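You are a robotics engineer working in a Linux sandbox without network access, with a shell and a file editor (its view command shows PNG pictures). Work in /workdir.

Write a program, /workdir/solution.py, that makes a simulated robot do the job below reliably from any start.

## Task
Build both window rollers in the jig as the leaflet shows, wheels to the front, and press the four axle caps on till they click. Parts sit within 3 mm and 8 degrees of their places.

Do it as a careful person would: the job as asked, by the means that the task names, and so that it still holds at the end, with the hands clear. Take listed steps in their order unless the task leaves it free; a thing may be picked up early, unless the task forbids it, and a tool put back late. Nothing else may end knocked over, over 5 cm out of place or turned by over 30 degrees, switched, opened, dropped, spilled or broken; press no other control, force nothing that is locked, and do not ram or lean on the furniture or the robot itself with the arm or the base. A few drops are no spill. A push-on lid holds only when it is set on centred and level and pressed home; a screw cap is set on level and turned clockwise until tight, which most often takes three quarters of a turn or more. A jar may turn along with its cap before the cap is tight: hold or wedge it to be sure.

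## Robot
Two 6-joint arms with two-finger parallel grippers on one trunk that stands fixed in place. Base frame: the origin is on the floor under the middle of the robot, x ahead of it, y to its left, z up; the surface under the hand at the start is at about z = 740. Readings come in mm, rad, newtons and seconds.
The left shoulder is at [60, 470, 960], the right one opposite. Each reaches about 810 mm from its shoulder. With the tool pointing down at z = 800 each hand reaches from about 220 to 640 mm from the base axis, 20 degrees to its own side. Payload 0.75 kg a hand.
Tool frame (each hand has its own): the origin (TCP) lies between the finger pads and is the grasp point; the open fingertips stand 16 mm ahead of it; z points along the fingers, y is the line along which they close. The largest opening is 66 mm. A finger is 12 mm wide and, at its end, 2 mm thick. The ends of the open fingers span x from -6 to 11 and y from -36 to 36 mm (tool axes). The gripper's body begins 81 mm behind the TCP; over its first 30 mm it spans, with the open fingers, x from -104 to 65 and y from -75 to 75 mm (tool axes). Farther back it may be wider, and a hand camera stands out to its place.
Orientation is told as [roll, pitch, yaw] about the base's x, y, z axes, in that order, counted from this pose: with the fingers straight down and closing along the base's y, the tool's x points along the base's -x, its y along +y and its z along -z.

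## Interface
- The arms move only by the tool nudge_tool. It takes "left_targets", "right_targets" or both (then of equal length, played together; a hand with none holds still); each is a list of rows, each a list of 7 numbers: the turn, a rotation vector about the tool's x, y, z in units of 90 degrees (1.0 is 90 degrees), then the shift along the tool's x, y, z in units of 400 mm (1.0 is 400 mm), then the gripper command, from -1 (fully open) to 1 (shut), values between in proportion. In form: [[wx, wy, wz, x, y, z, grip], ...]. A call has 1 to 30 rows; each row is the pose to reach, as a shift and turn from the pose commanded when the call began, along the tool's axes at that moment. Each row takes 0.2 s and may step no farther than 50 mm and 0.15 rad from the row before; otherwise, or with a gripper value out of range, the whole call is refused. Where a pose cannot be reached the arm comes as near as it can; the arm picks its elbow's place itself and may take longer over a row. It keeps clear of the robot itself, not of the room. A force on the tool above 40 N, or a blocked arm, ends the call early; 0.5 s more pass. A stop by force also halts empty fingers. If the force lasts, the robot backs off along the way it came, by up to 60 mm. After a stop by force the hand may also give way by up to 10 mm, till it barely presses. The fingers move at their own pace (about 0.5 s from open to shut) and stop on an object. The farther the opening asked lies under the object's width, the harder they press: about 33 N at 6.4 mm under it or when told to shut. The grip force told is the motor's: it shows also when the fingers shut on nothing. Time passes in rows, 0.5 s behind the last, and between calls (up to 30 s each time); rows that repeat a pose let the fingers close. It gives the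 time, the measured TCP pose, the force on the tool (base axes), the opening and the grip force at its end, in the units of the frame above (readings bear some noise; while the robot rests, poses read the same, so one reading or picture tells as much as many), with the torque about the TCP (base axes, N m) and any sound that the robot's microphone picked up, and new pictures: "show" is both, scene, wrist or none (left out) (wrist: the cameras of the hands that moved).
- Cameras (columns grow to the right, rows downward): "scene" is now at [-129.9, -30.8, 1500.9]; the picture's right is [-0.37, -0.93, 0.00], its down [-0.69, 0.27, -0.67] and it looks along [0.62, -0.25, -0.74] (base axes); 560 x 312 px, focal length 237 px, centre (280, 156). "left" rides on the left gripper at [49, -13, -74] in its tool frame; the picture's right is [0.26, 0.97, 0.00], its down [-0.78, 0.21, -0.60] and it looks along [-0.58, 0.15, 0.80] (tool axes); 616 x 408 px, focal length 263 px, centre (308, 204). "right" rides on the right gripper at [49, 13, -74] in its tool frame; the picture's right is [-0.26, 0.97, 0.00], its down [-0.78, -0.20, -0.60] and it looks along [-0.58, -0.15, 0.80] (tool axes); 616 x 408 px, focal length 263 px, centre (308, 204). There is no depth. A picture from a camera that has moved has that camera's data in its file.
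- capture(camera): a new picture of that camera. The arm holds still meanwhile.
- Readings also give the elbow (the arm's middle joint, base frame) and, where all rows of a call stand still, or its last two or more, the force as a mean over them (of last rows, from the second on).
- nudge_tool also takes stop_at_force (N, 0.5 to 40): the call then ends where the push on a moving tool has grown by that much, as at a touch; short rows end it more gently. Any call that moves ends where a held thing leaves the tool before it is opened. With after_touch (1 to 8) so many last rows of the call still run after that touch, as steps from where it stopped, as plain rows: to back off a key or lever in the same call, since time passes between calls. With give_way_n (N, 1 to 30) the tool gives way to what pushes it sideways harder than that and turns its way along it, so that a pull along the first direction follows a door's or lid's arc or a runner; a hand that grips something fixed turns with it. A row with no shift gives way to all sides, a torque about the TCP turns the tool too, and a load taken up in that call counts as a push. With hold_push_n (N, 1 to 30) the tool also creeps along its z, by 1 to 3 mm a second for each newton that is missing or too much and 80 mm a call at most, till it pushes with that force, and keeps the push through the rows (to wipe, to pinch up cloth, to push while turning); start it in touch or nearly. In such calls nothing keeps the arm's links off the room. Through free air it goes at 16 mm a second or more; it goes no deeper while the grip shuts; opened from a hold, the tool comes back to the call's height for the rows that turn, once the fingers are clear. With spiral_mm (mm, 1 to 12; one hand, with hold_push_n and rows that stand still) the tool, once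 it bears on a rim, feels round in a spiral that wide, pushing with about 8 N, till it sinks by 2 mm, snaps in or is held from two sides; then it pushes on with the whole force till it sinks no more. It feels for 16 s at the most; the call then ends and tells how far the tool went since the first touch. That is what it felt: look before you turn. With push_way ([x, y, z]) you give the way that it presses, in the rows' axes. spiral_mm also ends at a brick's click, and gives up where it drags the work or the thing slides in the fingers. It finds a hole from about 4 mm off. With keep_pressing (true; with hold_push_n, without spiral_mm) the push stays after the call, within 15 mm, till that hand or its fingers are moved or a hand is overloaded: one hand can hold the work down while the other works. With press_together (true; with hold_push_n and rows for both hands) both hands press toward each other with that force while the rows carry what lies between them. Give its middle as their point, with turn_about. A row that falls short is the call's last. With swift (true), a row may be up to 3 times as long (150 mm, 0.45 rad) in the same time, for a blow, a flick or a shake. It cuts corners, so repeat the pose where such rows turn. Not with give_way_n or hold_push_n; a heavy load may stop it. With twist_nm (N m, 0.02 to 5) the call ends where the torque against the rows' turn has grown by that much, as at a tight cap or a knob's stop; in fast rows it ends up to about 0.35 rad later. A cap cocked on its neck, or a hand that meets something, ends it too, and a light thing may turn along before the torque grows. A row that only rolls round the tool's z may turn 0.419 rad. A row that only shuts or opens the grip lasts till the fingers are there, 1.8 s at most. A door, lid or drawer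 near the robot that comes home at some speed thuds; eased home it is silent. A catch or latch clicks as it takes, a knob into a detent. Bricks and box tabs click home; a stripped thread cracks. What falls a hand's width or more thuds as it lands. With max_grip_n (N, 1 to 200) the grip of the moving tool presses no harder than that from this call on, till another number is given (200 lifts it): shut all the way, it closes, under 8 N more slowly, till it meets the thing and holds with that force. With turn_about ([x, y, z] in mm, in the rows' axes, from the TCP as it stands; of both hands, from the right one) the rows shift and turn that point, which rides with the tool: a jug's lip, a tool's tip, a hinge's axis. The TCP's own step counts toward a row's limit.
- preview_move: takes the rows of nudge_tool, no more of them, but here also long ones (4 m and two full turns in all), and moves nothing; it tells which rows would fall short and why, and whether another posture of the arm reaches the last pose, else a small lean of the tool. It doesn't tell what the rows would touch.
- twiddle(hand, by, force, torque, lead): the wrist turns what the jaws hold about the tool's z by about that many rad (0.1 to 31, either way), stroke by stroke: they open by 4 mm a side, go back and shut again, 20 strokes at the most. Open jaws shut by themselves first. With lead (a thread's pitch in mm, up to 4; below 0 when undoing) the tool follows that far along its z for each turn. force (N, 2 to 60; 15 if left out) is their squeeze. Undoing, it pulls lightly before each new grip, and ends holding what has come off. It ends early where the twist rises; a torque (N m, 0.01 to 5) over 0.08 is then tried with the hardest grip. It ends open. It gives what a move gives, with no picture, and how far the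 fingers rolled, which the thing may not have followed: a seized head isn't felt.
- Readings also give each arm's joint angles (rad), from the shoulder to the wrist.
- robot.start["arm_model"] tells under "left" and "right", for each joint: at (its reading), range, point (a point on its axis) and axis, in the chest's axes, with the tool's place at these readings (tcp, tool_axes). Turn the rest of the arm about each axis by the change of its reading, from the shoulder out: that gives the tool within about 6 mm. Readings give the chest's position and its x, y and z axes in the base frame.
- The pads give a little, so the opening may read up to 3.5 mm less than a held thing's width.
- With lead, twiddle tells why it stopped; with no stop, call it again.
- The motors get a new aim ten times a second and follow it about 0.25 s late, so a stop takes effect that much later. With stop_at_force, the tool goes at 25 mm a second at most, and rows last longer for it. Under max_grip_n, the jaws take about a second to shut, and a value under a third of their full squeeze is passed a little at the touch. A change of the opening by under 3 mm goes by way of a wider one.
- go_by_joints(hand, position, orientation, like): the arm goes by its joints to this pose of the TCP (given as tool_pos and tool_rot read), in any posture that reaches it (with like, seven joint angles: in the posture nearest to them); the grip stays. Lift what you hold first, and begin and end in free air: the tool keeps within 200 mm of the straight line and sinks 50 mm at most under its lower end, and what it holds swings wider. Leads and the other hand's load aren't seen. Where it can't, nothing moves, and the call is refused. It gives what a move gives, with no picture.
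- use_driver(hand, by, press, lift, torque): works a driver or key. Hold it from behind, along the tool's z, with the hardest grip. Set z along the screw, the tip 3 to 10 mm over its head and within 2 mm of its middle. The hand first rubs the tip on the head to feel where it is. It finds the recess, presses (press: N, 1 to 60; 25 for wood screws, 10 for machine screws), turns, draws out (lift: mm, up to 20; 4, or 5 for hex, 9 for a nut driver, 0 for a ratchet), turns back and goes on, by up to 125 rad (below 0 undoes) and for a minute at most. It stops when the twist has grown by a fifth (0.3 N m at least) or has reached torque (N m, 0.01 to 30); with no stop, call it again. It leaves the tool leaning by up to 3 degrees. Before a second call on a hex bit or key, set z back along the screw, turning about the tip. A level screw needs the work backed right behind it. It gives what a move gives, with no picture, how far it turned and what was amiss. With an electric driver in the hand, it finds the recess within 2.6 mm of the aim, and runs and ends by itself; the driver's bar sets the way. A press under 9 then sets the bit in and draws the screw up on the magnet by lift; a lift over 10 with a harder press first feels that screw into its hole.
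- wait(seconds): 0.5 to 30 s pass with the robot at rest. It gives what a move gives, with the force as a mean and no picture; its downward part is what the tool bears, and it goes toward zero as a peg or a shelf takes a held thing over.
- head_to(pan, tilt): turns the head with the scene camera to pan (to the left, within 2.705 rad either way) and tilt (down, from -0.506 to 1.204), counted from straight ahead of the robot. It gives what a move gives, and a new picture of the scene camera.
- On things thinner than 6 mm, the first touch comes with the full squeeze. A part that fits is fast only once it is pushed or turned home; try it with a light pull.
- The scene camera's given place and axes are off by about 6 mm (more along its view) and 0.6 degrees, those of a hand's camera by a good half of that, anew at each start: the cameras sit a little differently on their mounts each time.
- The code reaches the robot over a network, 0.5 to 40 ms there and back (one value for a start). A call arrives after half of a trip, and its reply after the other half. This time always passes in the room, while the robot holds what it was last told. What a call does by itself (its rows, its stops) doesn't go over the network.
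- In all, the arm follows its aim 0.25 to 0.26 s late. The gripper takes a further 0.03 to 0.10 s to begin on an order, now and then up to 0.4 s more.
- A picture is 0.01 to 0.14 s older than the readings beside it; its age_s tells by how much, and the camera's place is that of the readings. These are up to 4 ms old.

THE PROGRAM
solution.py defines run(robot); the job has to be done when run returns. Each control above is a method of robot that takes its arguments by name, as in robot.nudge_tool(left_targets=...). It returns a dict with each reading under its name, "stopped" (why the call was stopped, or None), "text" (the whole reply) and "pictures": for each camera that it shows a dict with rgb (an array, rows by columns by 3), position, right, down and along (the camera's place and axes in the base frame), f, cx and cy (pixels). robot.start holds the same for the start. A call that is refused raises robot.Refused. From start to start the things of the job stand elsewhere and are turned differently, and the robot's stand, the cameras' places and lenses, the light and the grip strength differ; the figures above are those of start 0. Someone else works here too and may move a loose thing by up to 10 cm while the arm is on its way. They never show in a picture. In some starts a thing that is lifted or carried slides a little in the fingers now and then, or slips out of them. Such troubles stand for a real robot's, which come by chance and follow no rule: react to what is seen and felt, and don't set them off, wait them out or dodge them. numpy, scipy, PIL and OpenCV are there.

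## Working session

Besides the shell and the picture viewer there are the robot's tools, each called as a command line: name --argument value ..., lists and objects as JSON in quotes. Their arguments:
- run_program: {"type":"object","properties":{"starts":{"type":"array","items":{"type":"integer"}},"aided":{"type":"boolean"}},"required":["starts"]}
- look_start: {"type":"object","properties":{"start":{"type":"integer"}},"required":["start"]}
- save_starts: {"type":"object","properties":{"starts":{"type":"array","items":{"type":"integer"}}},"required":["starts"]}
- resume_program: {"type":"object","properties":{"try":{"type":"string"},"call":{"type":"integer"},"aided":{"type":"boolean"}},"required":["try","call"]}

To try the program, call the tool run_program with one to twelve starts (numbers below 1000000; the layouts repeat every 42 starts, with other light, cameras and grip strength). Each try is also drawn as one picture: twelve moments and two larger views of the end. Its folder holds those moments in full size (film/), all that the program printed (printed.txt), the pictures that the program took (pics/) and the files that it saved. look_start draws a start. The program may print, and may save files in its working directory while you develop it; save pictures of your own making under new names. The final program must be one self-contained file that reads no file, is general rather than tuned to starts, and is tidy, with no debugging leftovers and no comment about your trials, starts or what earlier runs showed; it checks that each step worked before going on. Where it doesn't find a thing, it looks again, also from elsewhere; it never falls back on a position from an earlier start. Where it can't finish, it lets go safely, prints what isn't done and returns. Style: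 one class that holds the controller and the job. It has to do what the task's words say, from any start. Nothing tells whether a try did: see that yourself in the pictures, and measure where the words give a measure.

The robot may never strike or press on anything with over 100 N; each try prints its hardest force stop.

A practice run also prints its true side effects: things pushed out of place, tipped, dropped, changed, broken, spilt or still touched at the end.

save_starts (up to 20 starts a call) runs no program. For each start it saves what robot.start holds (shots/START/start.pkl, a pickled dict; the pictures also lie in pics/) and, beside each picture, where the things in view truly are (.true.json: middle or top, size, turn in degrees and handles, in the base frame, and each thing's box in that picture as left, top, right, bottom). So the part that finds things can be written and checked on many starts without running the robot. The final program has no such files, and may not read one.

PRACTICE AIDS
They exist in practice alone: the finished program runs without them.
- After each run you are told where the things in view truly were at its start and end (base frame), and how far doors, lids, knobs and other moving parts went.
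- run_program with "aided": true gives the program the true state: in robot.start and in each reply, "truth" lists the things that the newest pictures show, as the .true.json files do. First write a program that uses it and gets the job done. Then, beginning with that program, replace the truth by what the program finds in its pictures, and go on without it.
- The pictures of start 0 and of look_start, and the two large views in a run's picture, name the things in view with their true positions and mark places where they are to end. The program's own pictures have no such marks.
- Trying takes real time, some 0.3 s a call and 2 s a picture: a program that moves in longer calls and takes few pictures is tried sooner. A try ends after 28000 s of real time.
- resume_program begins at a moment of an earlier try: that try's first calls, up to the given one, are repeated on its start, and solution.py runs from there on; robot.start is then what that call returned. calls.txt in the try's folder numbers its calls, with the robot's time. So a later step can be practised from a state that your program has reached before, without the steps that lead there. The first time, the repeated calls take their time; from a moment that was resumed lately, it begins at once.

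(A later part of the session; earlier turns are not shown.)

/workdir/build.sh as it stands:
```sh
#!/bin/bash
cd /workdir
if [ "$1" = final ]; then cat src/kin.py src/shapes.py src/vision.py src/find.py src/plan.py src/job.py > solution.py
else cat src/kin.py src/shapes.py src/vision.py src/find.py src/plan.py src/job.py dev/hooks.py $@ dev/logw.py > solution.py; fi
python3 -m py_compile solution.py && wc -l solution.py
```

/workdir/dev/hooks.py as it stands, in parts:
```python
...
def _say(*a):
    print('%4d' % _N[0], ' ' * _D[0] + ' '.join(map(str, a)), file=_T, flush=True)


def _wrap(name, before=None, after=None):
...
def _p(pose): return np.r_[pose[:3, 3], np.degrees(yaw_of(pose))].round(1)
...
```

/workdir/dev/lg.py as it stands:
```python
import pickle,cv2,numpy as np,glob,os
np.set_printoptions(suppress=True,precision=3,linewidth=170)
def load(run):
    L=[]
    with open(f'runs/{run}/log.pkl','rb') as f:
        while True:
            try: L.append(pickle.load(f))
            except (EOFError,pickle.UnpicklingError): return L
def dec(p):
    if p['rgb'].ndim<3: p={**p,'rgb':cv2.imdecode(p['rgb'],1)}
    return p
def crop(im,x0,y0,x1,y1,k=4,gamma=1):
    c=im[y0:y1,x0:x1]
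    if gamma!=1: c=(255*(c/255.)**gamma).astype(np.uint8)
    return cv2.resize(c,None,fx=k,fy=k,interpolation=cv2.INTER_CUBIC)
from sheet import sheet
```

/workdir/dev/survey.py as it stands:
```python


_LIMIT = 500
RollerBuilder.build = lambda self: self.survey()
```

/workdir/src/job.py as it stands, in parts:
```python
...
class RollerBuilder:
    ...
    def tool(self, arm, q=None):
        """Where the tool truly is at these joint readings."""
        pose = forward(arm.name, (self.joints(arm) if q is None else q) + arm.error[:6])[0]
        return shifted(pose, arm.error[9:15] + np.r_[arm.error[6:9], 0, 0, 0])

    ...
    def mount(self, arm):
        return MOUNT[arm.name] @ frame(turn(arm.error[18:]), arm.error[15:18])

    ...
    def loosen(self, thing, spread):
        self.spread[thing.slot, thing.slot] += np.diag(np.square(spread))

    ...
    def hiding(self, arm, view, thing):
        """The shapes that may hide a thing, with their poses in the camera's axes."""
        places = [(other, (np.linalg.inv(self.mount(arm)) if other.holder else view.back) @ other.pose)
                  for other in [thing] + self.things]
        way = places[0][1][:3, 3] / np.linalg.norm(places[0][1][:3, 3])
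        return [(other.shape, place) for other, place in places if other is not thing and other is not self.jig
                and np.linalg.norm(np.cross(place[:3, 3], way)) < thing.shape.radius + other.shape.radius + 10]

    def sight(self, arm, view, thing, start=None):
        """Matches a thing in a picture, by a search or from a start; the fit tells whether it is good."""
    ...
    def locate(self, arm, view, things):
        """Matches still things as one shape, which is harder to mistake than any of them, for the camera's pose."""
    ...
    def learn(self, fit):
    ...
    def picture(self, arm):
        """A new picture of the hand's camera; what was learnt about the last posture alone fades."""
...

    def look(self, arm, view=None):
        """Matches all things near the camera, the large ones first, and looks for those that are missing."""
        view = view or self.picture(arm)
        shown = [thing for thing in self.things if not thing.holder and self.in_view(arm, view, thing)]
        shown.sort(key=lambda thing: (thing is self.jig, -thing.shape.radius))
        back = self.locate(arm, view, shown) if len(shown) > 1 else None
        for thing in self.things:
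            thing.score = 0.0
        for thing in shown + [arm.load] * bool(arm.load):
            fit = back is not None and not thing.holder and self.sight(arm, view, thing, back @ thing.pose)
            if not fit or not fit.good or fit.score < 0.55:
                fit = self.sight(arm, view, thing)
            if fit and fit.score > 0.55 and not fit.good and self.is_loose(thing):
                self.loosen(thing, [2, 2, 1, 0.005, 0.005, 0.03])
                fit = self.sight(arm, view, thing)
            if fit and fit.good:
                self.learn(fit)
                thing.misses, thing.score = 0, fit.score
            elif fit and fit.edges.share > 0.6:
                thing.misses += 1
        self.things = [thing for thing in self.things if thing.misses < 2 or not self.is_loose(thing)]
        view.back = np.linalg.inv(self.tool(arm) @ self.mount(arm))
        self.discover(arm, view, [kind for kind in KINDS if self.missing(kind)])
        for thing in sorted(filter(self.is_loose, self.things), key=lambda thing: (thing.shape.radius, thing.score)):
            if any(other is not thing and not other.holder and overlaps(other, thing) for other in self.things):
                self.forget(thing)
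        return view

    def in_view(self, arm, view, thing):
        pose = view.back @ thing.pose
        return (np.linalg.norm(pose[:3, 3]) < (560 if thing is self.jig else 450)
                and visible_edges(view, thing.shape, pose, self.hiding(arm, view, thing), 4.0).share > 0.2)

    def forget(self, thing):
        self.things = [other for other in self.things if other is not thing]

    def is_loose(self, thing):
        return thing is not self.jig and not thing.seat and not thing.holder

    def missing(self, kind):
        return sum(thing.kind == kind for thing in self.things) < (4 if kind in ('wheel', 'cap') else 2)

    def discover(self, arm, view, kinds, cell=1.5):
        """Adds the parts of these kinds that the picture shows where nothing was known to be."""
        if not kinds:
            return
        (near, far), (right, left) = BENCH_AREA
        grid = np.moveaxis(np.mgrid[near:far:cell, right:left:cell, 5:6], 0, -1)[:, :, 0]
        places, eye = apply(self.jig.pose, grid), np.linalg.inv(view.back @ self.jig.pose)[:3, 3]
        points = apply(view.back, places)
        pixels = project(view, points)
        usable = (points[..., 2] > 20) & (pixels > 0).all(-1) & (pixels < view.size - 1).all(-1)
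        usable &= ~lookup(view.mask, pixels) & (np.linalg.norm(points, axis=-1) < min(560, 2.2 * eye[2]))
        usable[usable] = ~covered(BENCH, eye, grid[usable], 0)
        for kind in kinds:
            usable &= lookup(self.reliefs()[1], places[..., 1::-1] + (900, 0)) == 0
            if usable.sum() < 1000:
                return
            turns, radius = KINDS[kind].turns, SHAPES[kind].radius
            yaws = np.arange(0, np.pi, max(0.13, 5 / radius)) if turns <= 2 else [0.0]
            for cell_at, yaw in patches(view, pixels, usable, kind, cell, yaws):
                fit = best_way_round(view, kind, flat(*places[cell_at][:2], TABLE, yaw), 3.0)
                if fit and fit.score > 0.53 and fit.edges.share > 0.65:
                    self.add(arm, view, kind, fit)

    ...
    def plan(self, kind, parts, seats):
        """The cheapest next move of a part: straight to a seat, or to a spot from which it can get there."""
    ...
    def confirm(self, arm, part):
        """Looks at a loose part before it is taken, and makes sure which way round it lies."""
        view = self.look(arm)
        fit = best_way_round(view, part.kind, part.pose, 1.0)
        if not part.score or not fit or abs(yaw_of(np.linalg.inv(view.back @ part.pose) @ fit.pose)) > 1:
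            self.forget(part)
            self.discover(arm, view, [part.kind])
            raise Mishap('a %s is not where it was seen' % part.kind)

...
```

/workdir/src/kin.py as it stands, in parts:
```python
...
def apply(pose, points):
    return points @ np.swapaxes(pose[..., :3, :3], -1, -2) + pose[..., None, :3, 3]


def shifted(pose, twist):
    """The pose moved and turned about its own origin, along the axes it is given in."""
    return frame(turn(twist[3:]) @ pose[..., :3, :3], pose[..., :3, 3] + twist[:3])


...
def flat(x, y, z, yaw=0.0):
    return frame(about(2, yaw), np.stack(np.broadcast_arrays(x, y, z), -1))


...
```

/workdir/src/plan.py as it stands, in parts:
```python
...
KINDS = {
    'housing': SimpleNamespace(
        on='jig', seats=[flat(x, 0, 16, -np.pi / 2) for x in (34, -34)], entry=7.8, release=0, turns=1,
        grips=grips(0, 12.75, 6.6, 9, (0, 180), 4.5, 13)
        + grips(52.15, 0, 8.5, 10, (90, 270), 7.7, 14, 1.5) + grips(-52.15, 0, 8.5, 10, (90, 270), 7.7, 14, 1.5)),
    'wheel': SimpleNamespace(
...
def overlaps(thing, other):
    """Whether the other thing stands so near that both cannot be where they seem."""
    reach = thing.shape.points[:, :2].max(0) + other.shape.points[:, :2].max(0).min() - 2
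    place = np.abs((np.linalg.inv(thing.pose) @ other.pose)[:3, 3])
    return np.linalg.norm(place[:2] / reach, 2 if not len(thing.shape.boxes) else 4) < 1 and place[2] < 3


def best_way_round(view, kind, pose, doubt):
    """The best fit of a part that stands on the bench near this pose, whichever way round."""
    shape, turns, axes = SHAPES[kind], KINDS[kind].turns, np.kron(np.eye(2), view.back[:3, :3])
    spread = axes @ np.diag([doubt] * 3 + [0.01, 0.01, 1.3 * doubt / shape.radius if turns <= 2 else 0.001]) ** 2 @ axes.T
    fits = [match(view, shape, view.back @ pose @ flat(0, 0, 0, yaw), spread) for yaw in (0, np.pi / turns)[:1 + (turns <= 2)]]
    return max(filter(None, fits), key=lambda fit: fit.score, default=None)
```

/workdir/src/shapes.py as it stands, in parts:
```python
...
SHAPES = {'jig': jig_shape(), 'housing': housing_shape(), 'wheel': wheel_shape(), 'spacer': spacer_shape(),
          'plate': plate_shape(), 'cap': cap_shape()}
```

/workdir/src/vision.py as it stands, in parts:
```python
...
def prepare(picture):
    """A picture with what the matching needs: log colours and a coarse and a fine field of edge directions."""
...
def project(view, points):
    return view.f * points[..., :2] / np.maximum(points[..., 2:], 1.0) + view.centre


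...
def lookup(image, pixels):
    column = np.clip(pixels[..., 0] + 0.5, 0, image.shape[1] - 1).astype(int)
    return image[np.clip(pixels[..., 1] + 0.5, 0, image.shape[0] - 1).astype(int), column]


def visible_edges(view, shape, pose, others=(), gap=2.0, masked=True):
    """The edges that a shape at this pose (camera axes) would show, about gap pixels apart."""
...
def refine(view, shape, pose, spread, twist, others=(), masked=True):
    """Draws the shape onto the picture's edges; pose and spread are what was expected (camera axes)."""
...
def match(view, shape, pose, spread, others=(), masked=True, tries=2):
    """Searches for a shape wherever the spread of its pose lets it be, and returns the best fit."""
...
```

View /workdir/view/v.png

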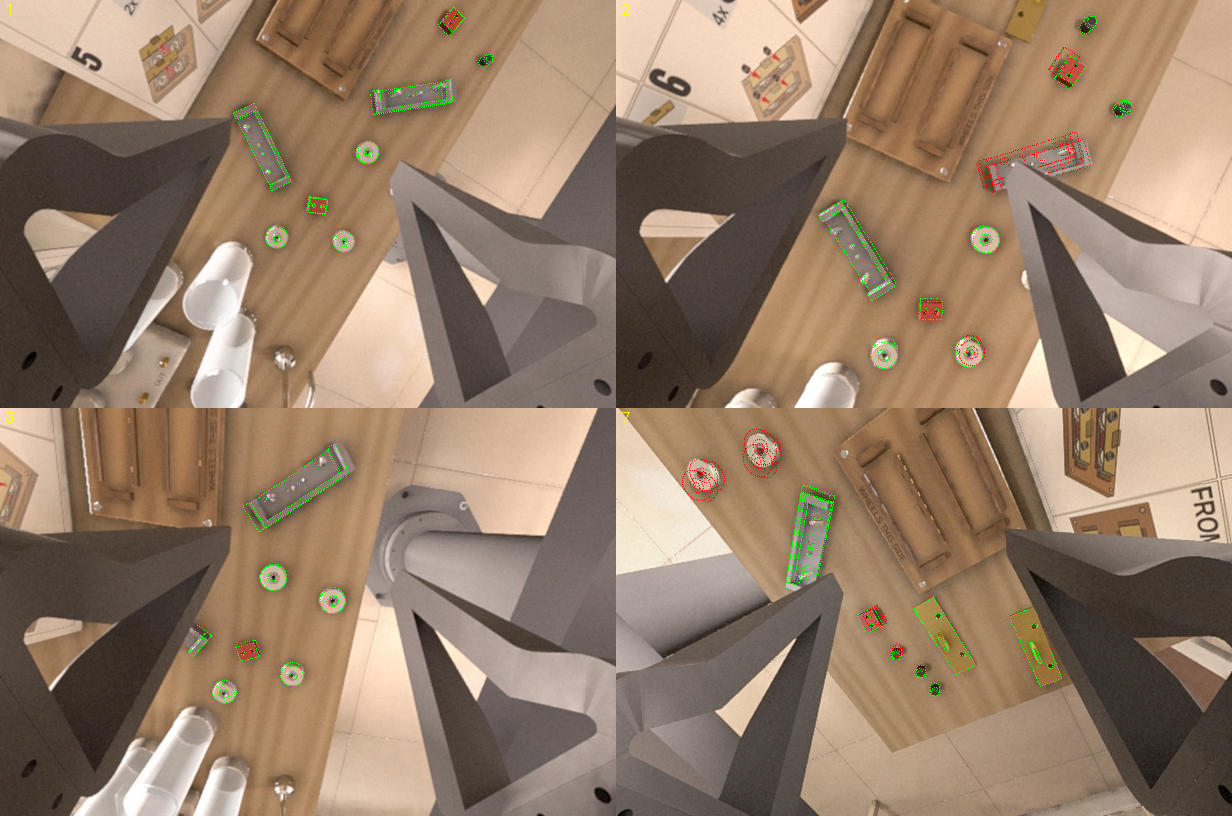

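```bash
cd /workdir; cat > dev/t27.py <<'E'
import sys; sys.path.insert(0,'dev')
from replay import *
C=sum([pickle.load(open(f,'rb')) for f in sorted(glob.glob('tmp/cams*.pkl'))],[])
kind=sys.argv[1]; S=SHAPES[kind]; exec(sys.argv[2] if len(sys.argv)>2 else ''); R=[]; st={}; rng=np.random.default_rng(0); F=[]
for c in C:
    view=prepare(c['pic']); view.mask=c['mask']; axes=np.kron(np.eye(2), c['back'][:3, :3])
    for k,pose,sc in c['things']:
        if k!=kind: continue
        true=c['back']@pose; e=visible_edges(view,S,true)
        if e.share<.7 or np.linalg.norm(true[:3,3])>450: continue
        sp=axes@np.diag([3,3,3,.01,.01,.05])**2@axes.T
        f0=refine(view,S,true,sp,np.zeros(6)); others=[]
        for dx in (-8,-4,4,8):
            f=refine(view,S,true@flat(dx,0,0),sp,np.zeros(6))
            if f and np.abs(project(view,apply(f.pose,S.points))-project(view,apply(true,S.points))).mean()>1.2: others.append(f.score)
        R.append((np.linalg.norm(true[:3,3]),f0.score,max(others+[0])))
        v=(lookup(view.fields[1],e.pixels)*(e.normals[:,0]-1j*e.normals[:,1])**2).real
        for j in np.unique(e.strands): st.setdefault(j,[]).append(v[e.strands==j].mean())
        for rep in range(3):
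            p=shifted(true,axes@(rng.normal(size=6)*[3,3,3,.01,.01,.05])); f=match(view,S,p,sp)
            F.append(np.abs(project(view,apply(f.pose,S.points))-project(view,apply(true,S.points))).mean() if f else 99)
R=np.array(R); print(len(R),'true',np.percentile(R[:,1],[0,10,50]),'false',np.percentile(R[:,2],[50,90,100]),'margin',np.percentile(R[:,1]-R[:,2],[0,5,10,25,50]),'match',np.histogram(F,[0,.6,1.2,2,4,1000])[0])
if len(sys.argv)<3:
  for k in sorted(st):
    p=S.points[S.strands==k]
    if len(st[k])>8: print(k,p[:1].round(0),p[-1:].round(0),len(st[k]),'%.2f'%(np.mean(st[k])),end=' | ')
E
python3 dev/t27.py housing; echo; python3 dev/t27.py plate ''; python3 dev/t27.py spacer ''; python3 dev/t27.py wheel '';  python3 dev/t27.py cap ''
```

```text
79 true [0.4  0.59 0.7 ] false [0.55 0.63 0.72] margin [-0.01  0.02  0.06  0.1   0.15] match [223   8   4   2   0]
0 [[-56. -15.   0.]] [[ 56. -15.   0.]] 42 0.80 | 1 [[-56.  15.   0.]] [[56. 15.  0.]] 32 0.80 | 2 [[-48. -15.   4.]] [[ 48. -15.   4.]] 79 0.81 | 3 [[-48.  10.   4.]] [[48. 10.  4.]] 51 0.74 | 4 [[-48.  10.  15.]] [[48. 10. 15.]] 79 0.82 | 5 [[-48.  15.  15.]] [[48. 15. 15.]] 79 0.88 | 6 [[-56. -15.  15.]] [[-48. -15.  15.]] 70 0.59 | 7 [[-56. -15.   1.]] [[-56. -15.  14.]] 37 0.24 | 8 [[-48. -14.  15.]] [[-48.  14.  15.]] 75 0.55 | 9 [[-48. -15.   1.]] [[-48. -15.  14.]] 47 0.28 | 10 [[-48.  15.  15.]] [[-56.  15.  15.]] 74 0.70 | 11 [[-48.  15.   1.]] [[-48.  15.  14.]] 31 0.32 | 12 [[-56.  14.  15.]] [[-56. -14.  15.]] 73 0.79 | 13 [[-56.  15.   1.]] [[-56.  15.  14.]] 40 0.36 | 14 [[-56. -14.   0.]] [[-56.  14.   0.]] 22 0.73 | 15 [[-48. -14.   4.]] [[-48.  14.   4.]] 57 0.50 | 16 [[ 48. -15.  15.]] [[ 56. -15.  15.]] 74 0.62 | 17 [[ 48. -15.   1.]] [[ 48. -15.  14.]] 42 0.42 | 18 [[ 56. -14.  15.]]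 [[56. 14. 15.]] 73 0.79 | 19 [[ 56. -15.   1.]] [[ 56. -15.  14.]] 33 0.38 | 20 [[56. 15. 15.]] [[48. 15. 15.]] 70 0.72 | 21 [[56. 15.  1.]] [[56. 15. 14.]] 33 0.48 | 22 [[48. 14. 15.]] [[ 48. -14.  15.]] 76 0.52 | 23 [[48. 15.  1.]] [[48. 15. 14.]] 23 0.26 | 24 [[ 56. -14.   0.]] [[56. 14.  0.]] 26 0.69 | 25 [[ 48. -14.   4.]] [[48. 14.  4.]] 52 0.51 | 26 [[-29.  -7.  26.]] [[-29.  -8.  26.]] 76 0.26 | 27 [[-5. -3. 13.]] [[-6. -4. 13.]] 78 0.06 | 28 [[33. -7. 26.]] [[33. -8. 26.]] 76 0.26 | 29 [[ 8. -3. 13.]] [[ 7. -4. 13.]] 78 0.12 | 30 [] [] 52 0.63 | 31 [] [] 53 0.63 | 32 [] [] 51 0.29 | 33 [] [] 51 0.18 | 34 [] [] 53 0.67 | 35 [] [] 55 0.62 | 36 [] [] 47 0.22 | 37 [] [] 51 0.33 | 
60 true [0.51 0.66 0.74] false [0.44 0.62 0.71] margin [0.03 0.11 0.16 0.24 0.3 ] match [177   3   0   0   0]
72 true [0.56 0.68 0.79] false [0.36 0.47 0.66] margin [0.1  0.25 0.31 0.35 0.4 ] match [216   0   0   0   0]
200 true [0.59 0.73 0.84] false [0.27 0.4  0.7 ] margin [0.19 0.32 0.37 0.47 0.56] match [553  47   0   0   0]
150 true [0.46 0.64 0.75] false [0.22 0.59 0.72] margin [-0.18  0.05  0.16  0.27  0.51] match [415   0   0  31   4]
```

```bash
cd /workdir; python3 - <<'E'
s=open('src/job.py').read()
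old=s[s.index('    def look(self'):s.index('    def in_view')]
new='''    def recognise(self, arm, view, thing, start):
        """The fit of a known thing; one that is free to move is given up for a better fit close by."""
        fit = start is not None and self.sight(arm, view, thing, start)
        if not fit or not fit.good or fit.score < 0.55:
            fit = self.sight(arm, view, thing)
        if fit and not thing.seat and not thing.holder:
            rival = match(view, thing.shape, fit.pose, doubt_on_bench(view, thing.kind, 3), self.hiding(arm, view, thing))
            if rival and rival.score > max(0.5, fit.good * (fit.score + 0.04)):
                self.loosen(thing, [5, 5, 0, 0, 0, 0.05 * (len(thing.shape.boxes) > 0)])
                fit = self.sight(arm, view, thing, rival.pose)
        return fit

    def look(self, arm, view=None):
        """Matches all things near the camera, the plainest first, and looks for those that are missing."""
        view = view or self.picture(arm)
        shown = [thing for thing in self.things if not thing.holder and self.in_view(arm, view, thing)]
        shown.sort(key=lambda thing: ('plate', 'wheel', 'spacer', 'cap', 'housing', 'jig').index(thing.kind))
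        back = self.locate(arm, view, shown) if len(shown) > 1 else None
        for thing in self.things:
            thing.score = 0.0
        for thing in shown + [arm.load] * bool(arm.load):
            fit = self.recognise(arm, view, thing, None if back is None or thing.holder else back @ thing.pose)
            if fit and fit.good:
                self.learn(fit)
                thing.misses, thing.score = 0, fit.score
            elif fit and fit.edges.share > 0.6:
                thing.misses += 1
        self.things = [thing for thing in self.things if thing.misses < 2 or not self.is_loose(thing)]
        view.back = np.linalg.inv(self.tool(arm) @ self.mount(arm))
        for thing in sorted(filter(self.is_loose, self.things), key=lambda thing: (thing.shape.radius, thing.score)):
            if any(other is not thing and not other.holder and overlaps(other, thing) for other in self.things):
                self.forget(thing)
        self.discover(arm, view, [kind for kind in KINDS if self.missing(kind)])
        return view

'''
s=s.replace(old,new)
s=s.replace('''        if fit and fit.good:
            self.learn(fit)
            thing.score = fit.score
''','''        if fit and fit.good and not any(overlaps(other, thing) for other in self.things[:-1] if not other.holder):
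            self.learn(fit)
            thing.score = fit.score
''')
open('src/job.py','w').write(s)
s=open('src/plan.py').read()
old=s[s.index('def best_way_round'):]
new='''def doubt_on_bench(view, kind, doubt):
    """The spread (camera axes) of a thing that stands level and whose place is known to so many millimetres."""
    shape, axes = SHAPES[kind], np.kron(np.eye(2), view.back[:3, :3])
    turning = 1.3 * doubt / shape.radius if len(shape.boxes) else 0.001
    return axes @ np.diag([doubt, doubt, 0.7 * doubt, 0.01, 0.01, turning]) ** 2 @ axes.T


def best_way_round(view, kind, pose, doubt):
    """The best fit of a part that stands on the bench near this pose, whichever way round."""
    turns = KINDS[kind].turns
    fits = [match(view, SHAPES[kind], view.back @ pose @ flat(0, 0, 0, yaw), doubt_on_bench(view, kind, doubt))
            for yaw in (0, np.pi / turns)[:1 + (turns <= 2)]]
    return max(filter(None, fits), key=lambda fit: fit.score, default=None)
'''
s=s.replace(old,new)
open('src/plan.py','w').write(s)
E
cat >> dev/hooks.py <<'E'
_wrap('find_jig', None, lambda s, r, view, *a: _say('JIG', r and (round(r.score, 2), _p(np.linalg.inv(view.back) @ r.pose))))
E
python3 dev/replay.py 015_start13 015_start7; grep -E "look|LOCATE|MISHAP|JIG|\] \[" tmp/trace.txt | cut -c1-170
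```

```text
015_start13 n 14 err mean 0.7 max 1.2 jig [ 1.1 -2.6] -0.4  cpu 30
015_start7 the jig could not be measured
   1  JIG (np.float64(0.54), array([576.5, -98.5, 743.5,  -0.6]))
   1  look l fi*=0.90/1.0/2 ho=0.65/1.0/1 ho=0.61/1.0/3 n 2
   2  look l ho=0.42/1.0/5 ho=0.61/1.0/4 ho!0.07/0.9/24 ho=0.70/0.7/3 n 9
   3  look l ho=0.49/0.2/2 ho=0.49/0.2/2 ho=0.72/1.0/1 n 10
   4  look l ho=0.68/0.7/2 n 10
   5  look l ho=0.68/1.0/2 n 10
   6  look l ho=0.67/0.8/2 n 10
   7  look r fi*=0.87/1.0/1 ho=0.69/0.9/1 n 14
   8  look r ho=0.73/0.8/1 n 14
   9  look r n 14
  10  look r ho=0.67/0.9/2 n 14
  11  look r ho=0.70/0.9/1 n 14
  11  JIG (np.float64(0.62), array([ 586.6, -106.4,  742.7,   -0.4]))
  11 left [-0.73 -0.03 -0.13  0.89 -1.48 -2.24] [-0.5  -0.05 -1.53] [-2.31  3.94 -1.96]
  11 right [-0.3  -0.07  0.19 -0.47  0.11  1.18] [-0.98  1.18  0.51] [ 1.45  2.06 -0.13]
   1  JIG (np.float64(0.51), array([534.9, -63.3, 754.6,  -1.6]))
   1  look l fi*=0.90/1.0/1 ho=0.68/1.0/2 n 1
   2  look l ho=0.76/1.0/4 n 7
   3  look l ho=0.64/1.0/2 n 9
   4  look l ho!0.27/0.8/9 ho=0.57/0.7/4 n 9
   5  look l ho=0.69/1.0/4 ho=0.61/1.0/3 n 9
   6  look l ho=0.74/1.0/2 ho=0.57/1.0/3 n 9
   7  look r fi*=0.92/1.0/2 ho=0.65/0.7/4 n 13
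   8  look r n 14
   9  look r ca!0.25/1.0/3 ca!0.26/1.0/3 n 14
  10  look r n 14
  11  look r ho=0.68/0.7/3 n 14
  11  JIG (np.float64(0.54), array([542.3, -55.8, 744.3,  -0.4]))
  11  MISHAP survey the jig could not be measured
```

```bash
cd /workdir; python3 - <<'E'
s=open('src/plan.py').read()
s=s.replace("match(view, SHAPES[kind], view.back @ pose @ flat(0, 0, 0, yaw),","match(view, SHAPES[kind], pose @ flat(0, 0, 0, yaw),").replace("near this pose, whichever way round","near this pose (camera axes), whichever way round")
open('src/plan.py','w').write(s)
s=open('src/job.py').read()
s=s.replace("        points = apply(view.back, places)\n        pixels","        back, points = view.back, apply(view.back, places)\n        pixels")
s=s.replace("best_way_round(view, kind, flat(*places","best_way_round(view, kind, back @ flat(*places")
s=s.replace("best_way_round(view, part.kind, part.pose, 1.0)","best_way_round(view, part.kind, view.back @ part.pose, 1.0)")
open('src/job.py','w').write(s)
E
python3 dev/replay.py 015_start13 015_start7; grep -E "look|LOCATE|MISHAP|JIG|\] \[" tmp/trace.txt | cut -c1-170; ./build.sh dev/survey.py
```

```text
015_start13 n 14 err mean 0.8 max 1.2 jig [-0.5 -3.9] -0.5  cpu 37
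015_start7 n 14 err mean 1.1 max 2.5 jig [ 6.3 -2.1] 0.0  cpu 34
   1  JIG (np.float64(0.54), array([576.5, -98.5, 743.5,  -0.6]))
   1  look l fi*=0.90/1.0/2 ho=0.65/1.0/1 ho=0.63/1.0/3 n 8
   2  look l wh!0.37/1.0/7 sp!0.34/1.0/11 ho=0.67/1.0/5 ho!0.42/0.8/10 ho=0.64/0.7/3 n 9
   3  look l ho=0.55/0.2/2 ho=0.70/1.0/2 ho=0.70/1.0/2 n 10
   4  look l ho=0.67/0.7/3 n 10
   5  look l ho=0.67/1.0/3 n 10
   6  look l ho=0.67/0.8/1 n 10
   7  look r fi*=0.87/1.0/1 ho=0.68/0.9/1 n 14
   8  look r ho=0.72/0.8/1 n 14
   9  look r n 14
  10  look r ho=0.66/0.9/2 n 14
  11  look r ho=0.69/0.9/1 n 14
  11  JIG (np.float64(0.62), array([ 584.8, -108.1,  742. ,   -0.5]))
  11 left [-0.87  0.13 -0.35  0.65 -1.54 -2.28] [-1.09  1.69 -1.77] [-2.09  3.88 -2.  ]
  11 right [-0.39 -0.06  0.22 -0.5   0.11  1.24] [-3.02  1.21  0.36] [ 1.42  2.06 -0.13]
   1  JIG (np.float64(0.51), array([534.9, -63.3, 754.6,  -1.6]))
   1  look l fi*=0.90/1.0/1 ho=0.68/1.0/2 ho=0.56/0.6/2 n 7
   2  look l wh!0.25/1.0/7 ho=0.62/1.0/6 ho=0.79/1.0/1 ho=0.41/0.5/5 ho=0.64/0.5/1 n 9
   3  look l ho=0.65/1.0/1 n 9
   4  look l ho=0.51/0.7/3 ho=0.57/0.7/2 n 9
   5  look l ho=0.69/1.0/4 ho=0.59/1.0/3 ho=0.61/1.0/1 n 9
   6  look l ho=0.74/1.0/2 ho=0.54/1.0/3 ho=0.56/1.0/3 n 9
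   7  look r fi*=0.92/1.0/2 ho=0.67/0.7/3 n 13
   8  look r n 14
   9  look r ca!0.27/1.0/3 ca!0.25/1.0/2 n 14
  10  look r n 14
  11  look r ho=0.66/0.7/2 n 14
  11  JIG (np.float64(0.54), array([541.9, -56.2, 743.8,  -0.3]))
  11 left [-0.57 -0.18 -0.09  2.6   0.42 -0.76] [ 3.64 -2.85 -1.38] [-1.59 -2.27 -2.25]
  11 right [ 0.29  0.19 -0.09 -1.15 -1.97 -1.57] [-1.76 -0.63  3.36] [ 0.72  4.44 -1.31]
1381 solution.py
```

run_program --starts '[7,13,44,58,68,74,100,101]'

```text
start 7: the program crashed; ended at 110 s after 39 calls; force stops 0; side effects: none; picture: runs/016_start7/film.png
truly, at the start (base frame, mm): roller housing middle [530.0, 146.0, 753.0], turned 48.0 degrees; red spacer middle [521.0, -292.0, 745.0], turned 14.0 degrees; gold cover plate middle [394.0, -141.0, 749.0], turned 174.0 degrees; nylon wheel middle [419.0, 203.0, 745.0], turned 112.0 degrees; nylon wheel middle [414.0, 146.0, 745.0], turned 80.0 degrees; roller housing middle [385.0, 42.0, 753.0], turned -2.0 degrees; red spacer middle [511.0, -180.0, 745.0], turned 88.0 degrees; gold cover plate middle [376.0, -54.0, 749.0], turned 4.0 degrees; nylon wheel middle [351.0, 201.0, 745.0], turned 174.0 degrees; nylon wheel middle [354.0, 150.0, 745.0], turned 117.0 degrees; black axle cap middle [435.0, -197.0, 746.0], turned 102.0 degrees; black axle cap middle [472.0, -249.0, 746.0], turned 128.0 degrees; black axle cap middle [438.0, -311.0, 746.0], turned -109.0 degrees; black axle cap middle [325.0, -286.0, 746.0], turned 86.0 degrees; clear filter housing middle [490.0, 304.0, 802.0], turned 90.0 degrees; swan neck spout middle [350.0, 377.0, 810.0], turned -90.0 degrees
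truly, at the end (base frame, mm): roller housing middle [530.0, 146.0, 753.0], turned 48.0 degrees; gold cover plate middle [394.0, -141.0, 749.0], turned 174.0 degrees; nylon wheel middle [419.0, 203.0, 745.0], turned 112.0 degrees; nylon wheel middle [414.0, 146.0, 745.0], turned 80.0 degrees; roller housing middle [385.0, 42.0, 753.0], turned -2.0 degrees; red spacer middle [511.0, -180.0, 745.0], turned 88.0 degrees; gold cover plate middle [376.0, -54.0, 749.0], turned 4.0 degrees; nylon wheel middle [351.0, 201.0, 745.0], turned 174.0 degrees; nylon wheel middle [354.0, 150.0, 745.0], turned 117.0 degrees; black axle cap middle [435.0, -197.0, 746.0], turned 102.0 degrees; black axle cap middle [325.0, -286.0, 746.0], turned 86.0 degrees; roller leaflet middle [695.0, -77.0, 883.0], turned -93.0 degrees; clear filter housing middle [490.0, 304.0, 802.0], turned 90.0 degrees; clear filter housing middle [565.0, 372.0, 802.0], turned 90.0 degrees; clear filter housing middle [438.0, 389.0, 802.0], turned 90.0 degrees; light switch rocker middle [786.0, -250.0, 1193.0], turned to 7.0 degrees (shut -7.0, open 7.0)
truly, parts that move: light switch rocker turns from -7 (shut) to 7 (open) degrees: 7 at the start, 7 to 7 on the way, 7 at the end
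Traceback (most recent call last):
  File "solution.py", line 1380, in run
    _run(_Logged(robot))
    ~~~~^^^^^^^^^^^^^^^^
  File "solution.py", line 1285, in run
    RollerBuilder(robot).build()
    ~~~~~~~~~~~~~~~~~~~~~~~~~~^^
  File "solution.py", line 1347, in <lambda>
    RollerBuilder.build = lambda self: self.survey()
                                       ~~~~~~~~~~~^^
  File "solution.py", line 1303, in g
    try: r = f(s, *a, **k)
             ~^^^^^^^^^^^^
  File "solution.py", line 1087, in survey
    self.measure_jig()
    ~~~~~~~~~~~~~~~~^^
  File "solution.py", line 1075, in measure_jig
    raise Mishap('the jig could not be measured')
<run_path>.Mishap: the jig could not be measured

start 13: the program ran to its end; ended at 66 s after 27 calls; force stops 0; side effects: none; picture: runs/016_start13/film.png
truly, at the start (base frame, mm): roller housing middle [433.0, -79.0, 753.0], turned 40.0 degrees; red spacer middle [443.0, -190.0, 745.0], turned -97.0 degrees; gold cover plate middle [610.0, -326.0, 749.0], turned 87.0 degrees; nylon wheel middle [502.0, 192.0, 745.0], turned 104.0 degrees; nylon wheel middle [451.0, 22.0, 745.0], turned 77.0 degrees; roller housing middle [579.0, 93.0, 753.0], turned 146.0 degrees; red spacer middle [475.0, 124.0, 745.0], turned 23.0 degrees; gold cover plate middle [515.0, -259.0, 749.0], turned 91.0 degrees; nylon wheel middle [413.0, 150.0, 745.0], turned 78.0 degrees; nylon wheel middle [377.0, 40.0, 745.0], turned 168.0 degrees; black axle cap middle [371.0, -177.0, 746.0], turned 64.0 degrees; black axle cap middle [447.0, -247.0, 746.0], turned 100.0 degrees; black axle cap middle [463.0, -285.0, 746.0], turned 113.0 degrees; black axle cap middle [465.0, -320.0, 746.0], turned -170.0 degrees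; clear filter housing middle [540.0, 255.0, 802.0], turned 90.0 degrees; swan neck spout middle [400.0, 327.0, 810.0], turned -90.0 degrees
truly, at the end (base frame, mm): roller housing middle [433.0, -79.0, 753.0], turned 40.0 degrees; red spacer middle [443.0, -190.0, 745.0], turned -97.0 degrees; gold cover plate middle [610.0, -326.0, 749.0], turned 87.0 degrees; nylon wheel middle [502.0, 192.0, 745.0], turned 104.0 degrees; nylon wheel middle [451.0, 22.0, 745.0], turned 77.0 degrees; roller housing middle [579.0, 93.0, 753.0], turned 146.0 degrees; gold cover plate middle [515.0, -259.0, 749.0], turned 91.0 degrees; nylon wheel middle [413.0, 150.0, 745.0], turned 78.0 degrees; nylon wheel middle [377.0, 40.0, 745.0], turned 168.0 degrees; black axle cap middle [447.0, -247.0, 746.0], turned 100.0 degrees; black axle cap middle [463.0, -285.0, 746.0], turned 113.0 degrees; black axle cap middle [465.0, -320.0, 746.0], turned -170.0 degrees; roller leaflet middle [754.0, -87.0, 883.0], turned -92.0 degrees; swan neck spout middle [400.0, 327.0, 810.0], turned -90.0 degrees; grey inlet elbow middle [413.0, 467.0, 755.0], turned -75.0 degrees; clear filter housing middle [488.0, 340.0, 802.0], turned 90.0 degrees

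start 44: the program ran to its end; ended at 66 s after 26 calls; force stops 0; side effects: none; picture: runs/016_start44/film.png
truly, at the start (base frame, mm): roller housing middle [438.0, 24.0, 753.0], turned 161.0 degrees; red spacer middle [382.0, -110.0, 745.0], turned -147.0 degrees; gold cover plate middle [422.0, -49.0, 749.0], turned 169.0 degrees; nylon wheel middle [538.0, 257.0, 745.0], turned 71.0 degrees; nylon wheel middle [474.0, 122.0, 745.0], turned -147.0 degrees; roller housing middle [570.0, 167.0, 753.0], turned -118.0 degrees; red spacer middle [419.0, 116.0, 745.0], turned 59.0 degrees; gold cover plate middle [601.0, -182.0, 749.0], turned -147.0 degrees; nylon wheel middle [485.0, 184.0, 745.0], turned 91.0 degrees; nylon wheel middle [417.0, 208.0, 745.0], turned 20.0 degrees; black axle cap middle [522.0, -168.0, 746.0], turned -6.0 degrees; black axle cap middle [448.0, -121.0, 746.0], turned 156.0 degrees; black axle cap middle [466.0, -167.0, 746.0], turned 122.0 degrees; black axle cap middle [385.0, -191.0, 746.0], turned 66.0 degrees; clear filter housing middle [540.0, 355.0, 802.0], turned 90.0 degrees; swan neck spout middle [400.0, 427.0, 810.0], turned -90.0 degrees
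truly, at the end (base frame, mm): roller housing middle [438.0, 24.0, 753.0], turned 161.0 degrees; red spacer middle [382.0, -110.0, 745.0], turned -147.0 degrees; gold cover plate middle [422.0, -49.0, 749.0], turned 169.0 degrees; nylon wheel middle [538.0, 257.0, 745.0], turned 71.0 degrees; nylon wheel middle [474.0, 122.0, 745.0], turned -147.0 degrees; roller housing middle [570.0, 167.0, 753.0], turned -118.0 degrees; red spacer middle [419.0, 116.0, 745.0], turned 59.0 degrees; gold cover plate middle [601.0, -182.0, 749.0], turned -147.0 degrees; nylon wheel middle [485.0, 184.0, 745.0], turned 91.0 degrees; nylon wheel middle [417.0, 208.0, 745.0], turned 20.0 degrees; black axle cap middle [522.0, -168.0, 746.0], turned -6.0 degrees; black axle cap middle [448.0, -121.0, 746.0], turned 156.0 degrees; black axle cap middle [466.0, -167.0, 746.0], turned 122.0 degrees; roller leaflet middle [748.0, -15.0, 883.0], turned -90.0 degrees; swan neck spout middle [400.0, 427.0, 810.0], turned -90.0 degrees; clear filter housing middle [488.0, 440.0, 802.0], turned 90.0 degrees

start 58: the program ran to its end; ended at 70 s after 26 calls; force stops 0; side effects: none; picture: runs/016_start58/film.png
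truly, at the start (base frame, mm): roller housing middle [636.0, 184.0, 753.0], turned -89.0 degrees; red spacer middle [428.0, 166.0, 745.0], turned 4.0 degrees; gold cover plate middle [573.0, -142.0, 749.0], turned -131.0 degrees; nylon wheel middle [483.0, 257.0, 745.0], turned 91.0 degrees; nylon wheel middle [394.0, 46.0, 745.0], turned 65.0 degrees; roller housing middle [551.0, 168.0, 753.0], turned -56.0 degrees; red spacer middle [451.0, -112.0, 745.0], turned -6.0 degrees; gold cover plate middle [461.0, 15.0, 749.0], turned -98.0 degrees; nylon wheel middle [398.0, 281.0, 745.0], turned 73.0 degrees; nylon wheel middle [473.0, 133.0, 745.0], turned 6.0 degrees; black axle cap middle [398.0, -104.0, 746.0], turned 88.0 degrees; black axle cap middle [375.0, -143.0, 746.0], turned 71.0 degrees; black axle cap middle [462.0, -223.0, 746.0], turned 60.0 degrees; roller leaflet middle [755.0, 17.0, 883.0], turned -92.0 degrees
truly, at the end (base frame, mm): roller housing middle [636.0, 184.0, 753.0], turned -89.0 degrees; red spacer middle [428.0, 166.0, 745.0], turned 4.0 degrees; gold cover plate middle [573.0, -142.0, 749.0], turned -131.0 degrees; nylon wheel middle [483.0, 257.0, 745.0], turned 91.0 degrees; nylon wheel middle [394.0, 46.0, 745.0], turned 65.0 degrees; roller housing middle [551.0, 168.0, 753.0], turned -56.0 degrees; red spacer middle [451.0, -112.0, 745.0], turned -6.0 degrees; gold cover plate middle [461.0, 15.0, 749.0], turned -98.0 degrees; nylon wheel middle [398.0, 281.0, 745.0], turned 73.0 degrees; nylon wheel middle [473.0, 133.0, 745.0], turned 6.0 degrees; black axle cap middle [398.0, -104.0, 746.0], turned 88.0 degrees; black axle cap middle [375.0, -143.0, 746.0], turned 71.0 degrees; black axle cap middle [462.0, -223.0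, 746.0], turned 60.0 degrees; roller leaflet middle [755.0, 17.0, 883.0], turned -92.0 degrees; swan neck spout middle [400.0, 427.0, 810.0], turned -90.0 degrees; clear filter housing middle [488.0, 440.0, 802.0], turned 90.0 degrees

start 68: the program ran to its end; ended at 71 s after 27 calls; force stops 0; side effects: none; picture: runs/016_start68/film.png
truly, at the start (base frame, mm): roller housing middle [590.0, 55.0, 753.0], turned -86.0 degrees; red spacer middle [398.0, -176.0, 745.0], turned -92.0 degrees; gold cover plate middle [545.0, -312.0, 749.0], turned -68.0 degrees; nylon wheel middle [351.0, -1.0, 745.0], turned 50.0 degrees; nylon wheel middle [528.0, 98.0, 745.0], turned 90.0 degrees; roller housing middle [608.0, 171.0, 753.0], turned 155.0 degrees; red spacer middle [466.0, 84.0, 745.0], turned 40.0 degrees; gold cover plate middle [317.0, -319.0, 749.0], turned -100.0 degrees; nylon wheel middle [445.0, 147.0, 745.0], turned 71.0 degrees; nylon wheel middle [339.0, -66.0, 745.0], turned 104.0 degrees; black axle cap middle [358.0, -203.0, 746.0], turned 84.0 degrees; black axle cap middle [431.0, -308.0, 746.0], turned 64.0 degrees; black axle cap middle [473.0, -228.0, 746.0], turned 55.0 degrees; black axle cap middle [404.0, -359.0, 746.0], turned 128.0 degrees; clear filter housing middle [490.0, 254.0, 802.0], turned 90.0 degrees; swan neck spout middle [350.0, 327.0, 810.0], turned -90.0 degrees
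truly, at the end (base frame, mm): roller housing middle [590.0, 55.0, 753.0], turned -86.0 degrees; gold cover plate middle [545.0, -312.0, 749.0], turned -68.0 degrees; nylon wheel middle [351.0, -1.0, 745.0], turned 50.0 degrees; nylon wheel middle [528.0, 98.0, 745.0], turned 90.0 degrees; roller housing middle [608.0, 171.0, 753.0], turned 155.0 degrees; red spacer middle [466.0, 84.0, 745.0], turned 40.0 degrees; gold cover plate middle [317.0, -319.0, 749.0], turned -100.0 degrees; nylon wheel middle [445.0, 147.0, 745.0], turned 71.0 degrees; nylon wheel middle [339.0, -66.0, 745.0], turned 104.0 degrees; black axle cap middle [431.0, -308.0, 746.0], turned 64.0 degrees; black axle cap middle [473.0, -228.0, 746.0], turned 55.0 degrees; black axle cap middle [404.0, -359.0, 746.0], turned 128.0 degrees; roller leaflet middle [706.0, -156.0, 883.0], turned -88.0 degrees; swan neck spout middle [350.0, 327.0, 810.0], turned -90.0 degrees; grey inlet elbow middle [363.0, 467.0, 755.0], turned -75.0 degrees; clear filter housing middle [438.0, 339.0, 802.0], turned 90.0 degrees

start 74: the program ran to its end; ended at 67 s after 27 calls; force stops 0; side effects: none; picture: runs/016_start74/film.png
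truly, at the start (base frame, mm): roller housing middle [415.0, 44.0, 753.0], turned 15.0 degrees; red spacer middle [490.0, 268.0, 745.0], turned 70.0 degrees; gold cover plate middle [601.0, -223.0, 749.0], turned 20.0 degrees; nylon wheel middle [534.0, 133.0, 745.0], turned 60.0 degrees; nylon wheel middle [590.0, 138.0, 745.0], turned -114.0 degrees; roller housing middle [411.0, -64.0, 753.0], turned -2.0 degrees; red spacer middle [491.0, -17.0, 745.0], turned -160.0 degrees; gold cover plate middle [372.0, -213.0, 749.0], turned -92.0 degrees; nylon wheel middle [382.0, 200.0, 745.0], turned 102.0 degrees; nylon wheel middle [433.0, 178.0, 745.0], turned 76.0 degrees; black axle cap middle [566.0, -152.0, 746.0], turned 104.0 degrees; black axle cap middle [470.0, -154.0, 746.0], turned 63.0 degrees; black axle cap middle [525.0, -130.0, 746.0], turned 78.0 degrees; black axle cap middle [479.0, -260.0, 746.0], turned 61.0 degrees; clear filter housing middle [540.0, 354.0, 802.0], turned 90.0 degrees; swan neck spout middle [400.0, 427.0, 810.0], turned -90.0 degrees
truly, at the end (base frame, mm): roller housing middle [415.0, 44.0, 753.0], turned 15.0 degrees; red spacer middle [490.0, 268.0, 745.0], turned 70.0 degrees; gold cover plate middle [601.0, -223.0, 749.0], turned 20.0 degrees; nylon wheel middle [534.0, 133.0, 745.0], turned 60.0 degrees; nylon wheel middle [590.0, 138.0, 745.0], turned -114.0 degrees; roller housing middle [411.0, -64.0, 753.0], turned -2.0 degrees; red spacer middle [491.0, -17.0, 745.0], turned -160.0 degrees; gold cover plate middle [372.0, -213.0, 749.0], turned -92.0 degrees; nylon wheel middle [382.0, 200.0, 745.0], turned 102.0 degrees; nylon wheel middle [433.0, 178.0, 745.0], turned 76.0 degrees; black axle cap middle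 [566.0, -152.0, 746.0], turned 104.0 degrees; black axle cap middle [470.0, -154.0, 746.0], turned 63.0 degrees; black axle cap middle [525.0, -130.0, 746.0], turned 78.0 degrees; black axle cap middle [479.0, -260.0, 746.0], turned 61.0 degrees; roller leaflet middle [757.0, -4.0, 883.0], turned -90.0 degrees; swan neck spout middle [400.0, 427.0, 810.0], turned -90.0 degrees

start 100: the program ran to its end; ended at 68 s after 26 calls; force stops 0; side effects: none; picture: runs/016_start100/film.png
truly, at the start (base frame, mm): roller housing middle [636.0, 184.0, 753.0], turned -89.0 degrees; red spacer middle [428.0, 166.0, 745.0], turned 4.0 degrees; gold cover plate middle [573.0, -142.0, 749.0], turned -131.0 degrees; nylon wheel middle [483.0, 257.0, 745.0], turned 91.0 degrees; nylon wheel middle [394.0, 46.0, 745.0], turned 65.0 degrees; roller housing middle [551.0, 168.0, 753.0], turned -56.0 degrees; red spacer middle [451.0, -112.0, 745.0], turned -6.0 degrees; gold cover plate middle [461.0, 15.0, 749.0], turned -98.0 degrees; nylon wheel middle [398.0, 281.0, 745.0], turned 73.0 degrees; nylon wheel middle [473.0, 133.0, 745.0], turned 6.0 degrees; black axle cap middle [398.0, -104.0, 746.0], turned 88.0 degrees; black axle cap middle [375.0, -143.0, 746.0], turned 71.0 degrees; black axle cap middle [462.0, -223.0, 746.0], turned 60.0 degrees; clear filter housing middle [540.0, 355.0, 802.0], turned 90.0 degrees; swan neck spout middle [400.0, 427.0, 810.0], turned -90.0 degrees; clear filter housing middle [488.0, 440.0, 802.0], turned 90.0 degrees
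truly, at the end (base frame, mm): roller housing middle [636.0, 184.0, 753.0], turned -89.0 degrees; red spacer middle [428.0, 166.0, 745.0], turned 4.0 degrees; gold cover plate middle [573.0, -142.0, 749.0], turned -131.0 degrees; nylon wheel middle [483.0, 257.0, 745.0], turned 91.0 degrees; nylon wheel middle [394.0, 46.0, 745.0], turned 65.0 degrees; roller housing middle [551.0, 168.0, 753.0], turned -56.0 degrees; red spacer middle [451.0, -112.0, 745.0], turned -6.0 degrees; gold cover plate middle [461.0, 15.0, 749.0], turned -98.0 degrees; nylon wheel middle [398.0, 281.0, 745.0], turned 73.0 degrees; nylon wheel middle [473.0, 133.0, 745.0], turned 6.0 degrees; black axle cap middle [398.0, -104.0, 746.0], turned 88.0 degrees; black axle cap middle [375.0, -143.0, 746.0], turned 71.0 degrees; black axle cap middle [462.0, -223.0, 746.0], turned 60.0 degrees; roller leaflet middle [755.0, 17.0, 883.0], turned -92.0 degrees; swan neck spout middle [400.0, 427.0, 810.0], turned -90.0 degrees; clear filter housing middle [488.0, 440.0, 802.0], turned 90.0 degrees

start 101: the program ran to its end; ended at 72 s after 27 calls; force stops 0; side effects: none; picture: runs/016_start101/film.png
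truly, at the start (base frame, mm): roller housing middle [541.0, 213.0, 753.0], turned -81.0 degrees; red spacer middle [288.0, -50.0, 745.0], turned -51.0 degrees; gold cover plate middle [550.0, -262.0, 749.0], turned -87.0 degrees; nylon wheel middle [309.0, 34.0, 745.0], turned 78.0 degrees; nylon wheel middle [392.0, 71.0, 745.0], turned 111.0 degrees; roller housing middle [465.0, 182.0, 753.0], turned 98.0 degrees; red spacer middle [301.0, 205.0, 745.0], turned 86.0 degrees; gold cover plate middle [445.0, -279.0, 749.0], turned 100.0 degrees; nylon wheel middle [406.0, 180.0, 745.0], turned 75.0 degrees; nylon wheel middle [293.0, 96.0, 745.0], turned 121.0 degrees; black axle cap middle [361.0, -192.0, 746.0], turned 82.0 degrees; black axle cap middle [392.0, -233.0, 746.0], turned 81.0 degrees; black axle cap middle [281.0, -245.0, 746.0], turned 70.0 degrees; black axle cap middle [312.0, -205.0, 746.0], turned -178.0 degrees; clear filter housing middle [440.0, 305.0, 802.0], turned 90.0 degrees; clear filter housing middle [388.0, 390.0, 802.0], turned 90.0 degrees
truly, at the end (base frame, mm): roller housing middle [541.0, 213.0, 753.0], turned -81.0 degrees; red spacer middle [288.0, -50.0, 745.0], turned -51.0 degrees; gold cover plate middle [550.0, -262.0, 749.0], turned -87.0 degrees; nylon wheel middle [309.0, 34.0, 745.0], turned 78.0 degrees; nylon wheel middle [392.0, 71.0, 745.0], turned 111.0 degrees; roller housing middle [465.0, 182.0, 753.0], turned 98.0 degrees; red spacer middle [301.0, 205.0, 745.0], turned 86.0 degrees; gold cover plate middle [445.0, -279.0, 749.0], turned 100.0 degrees; nylon wheel middle [406.0, 180.0, 745.0], turned 75.0 degrees; nylon wheel middle [293.0, 96.0, 745.0], turned 121.0 degrees; black axle cap middle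 [392.0, -233.0, 746.0], turned 81.0 degrees; black axle cap middle [281.0, -245.0, 746.0], turned 70.0 degrees; roller leaflet middle [662.0, -80.0, 883.0], turned -90.0 degrees; clear filter housing middle [388.0, 390.0, 802.0], turned 90.0 degrees; swan neck spout middle [300.0, 377.0, 810.0], turned -90.0 degrees; grey inlet elbow middle [313.0, 517.0, 755.0], turned -75.0 degrees
```

```bash
cd /workdir; python3 dev/replay.py -l $(cd runs; ls -d 016_*|grep -v 't7$'); grep -E "look|LOCATE|MISHAP|JIG|\] \[" runs/016_start7/trace.txt | cut -c1-170; grep -h JIG runs/016_*/trace.txt | cut -c1-80 | tr -d '\n' | sed 's/np.float64//g;s/array//g;s/  */ /g'
```

```text
   5  JIG (np.float64(0.54), array([535.6, -63.4, 754.2,  -1.7]))
   5  look l fi*=0.91/1.0/1 ho=0.71/1.0/2 n 7
   7  look l ho=0.65/0.8/4 ho=0.74/0.7/2 ho=0.67/0.9/1 ho=0.60/1.0/1 n 8
   9  look l ho=0.58/1.0/3 ho=0.63/1.0/2 n 8
  11  look l ho!0.33/0.7/6 ho=0.57/0.6/2 ho=0.63/0.7/3 n 8
  13  look l ho=0.70/1.0/2 ho=0.62/1.0/2 n 8
  15  look l ho=0.75/1.0/3 ho=0.53/1.0/2 ho=0.53/1.0/2 n 8
  18  look r fi*=0.88/1.0/3 ho=0.63/0.4/2 n 12
  20  look r ho=0.65/0.7/3 n 13
  22  look r n 14
  24  look r ca!0.22/0.3/2 ca!0.32/0.3/1 n 14
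  26  look r ca!0.62/1.0/8 ca!0.65/1.0/8 ho=0.75/0.9/3 n 14
  26  JIG (np.float64(0.59), array([543.4, -54.2, 744.2,   0.1]))
  29  look l ho=0.65/0.8/4 ho=0.59/0.8/1 ho=0.62/0.8/1 n 14
  29  JIG (np.float64(0.59), array([543. , -52.3, 744.1,   0.4]))
  31  look l ho=0.69/0.8/3 ho=0.66/0.7/1 n 14
  31  JIG (np.float64(0.6), array([543.2, -52.2, 743.5,   0.5]))
  34  look r ho=0.70/0.7/1 n 14
  34  JIG (np.float64(0.63), array([543.1, -52.6, 743.9,   0.3]))
  36  look r ho=0.61/1.0/1 n 14
  36  JIG (np.float64(0.6), array([543.2, -52.7, 744.7,   0.5]))
  39  look l ho=0.64/0.9/2 ho=0.69/0.9/2 ho=0.53/0.9/1 ho=0.52/0.9/1 ho=0.58/0.9/1 n 14
  39  JIG (np.float64(0.52), array([543. , -51.9, 745.1,   0.2]))
  39  MISHAP survey the jig could not be measured
 5 JIG ((0.71), ([587.5, 2. , 735. , 1.8])) 26 JIG ((0.78), ([586.4, -7.6, 741.5, -0. ])) 6 JIG ((0.65), ([479.8, -60. , 752.4, -1.5])) 27 JIG ((0.64), ([485.6, -53.3, 741.2, -0.1])) 6 JIG ((0.5), ([578. , -93. , 757.1, -0.8])) 27 JIG ((0.66), ([ 583. , -109.3, 741.4, -0.8])) 5 JIG ((0.62), ([585.1, 10.4, 726.6, -2.2])) 26 JIG ((0.68), ([589. , -16.8, 742.6, -1. ])) 5 JIG ((0.68), ([587.2, 1.3, 734.5, 1.6])) 26 JIG ((0.67), ([582.7, -12.1, 742.6, -0.3])) 6 JIG ((0.72), ([ 543.8, -111.6, 748.9, 1.2])) 27 JIG ((0.7), ([ 535.7, -103.2, 741.6, 0.4])) 5 JIG ((0.54), ([535.6, -63.4, 754.2, -1.7])) 26 JIG ((0.59), ([543.4, -54.2, 744.2, 0.1])) 29 JIG ((0.59), ([543. , -52.3, 744.1, 0.4])) 31 JIG ((0.6), ([543.2, -52.2, 743.5, 0.5])) 34 JIG ((0.63), ([543.1, -52.6, 743.9, 0.3])) 36 JIG ((0.6), ([543.2, -52.7, 744.7, 0.5])) 39 JIG ((0.52), ([543. , -51.9, 745.1, 0.2])) 6 JIG ((0.65), ([576.3, -2.8, 740.3, -0.3])) 27 JIG ((0.7), ([591.5, -2.1, 741.5, 0.3]))
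numpy/_core/fromnumeric.py:3860: RuntimeWarning: Mean of empty slice.
  return _methods._mean(a, axis=axis, dtype=dtype,
numpy/_core/_methods.py:144: RuntimeWarning: invalid value encountered in scalar divide
  ret = ret.dtype.type(ret / rcount)
Traceback (most recent call last):
  File "/workdir/dev/replay.py", line 25, in <module>
    o=[o for n,k,o in L if n=='look'][-1]; print(run,report(s,[(t[0],t[2]) for t in o['things']])); continue
                                                     ~~~~~~^^^^^^^^^^^^^^^^^^^^^^^^^^^^^^^^^^^^^^
  File "/workdir/dev/replay.py", line 20, in report
    return 'n %d err mean %.1f max %.1f'%(len(things)-1,np.mean(out),np.max(out))+' jig '+str((things[0][1]-jig)[:2,3].round(1))+' %.1f '%np.degrees(yaw_of(things[0][1]))+' '.join(bad)
                                                                     ~~~~~~^^^^^
ValueError: zero-size array to reduction operation maximum which has no identity
```

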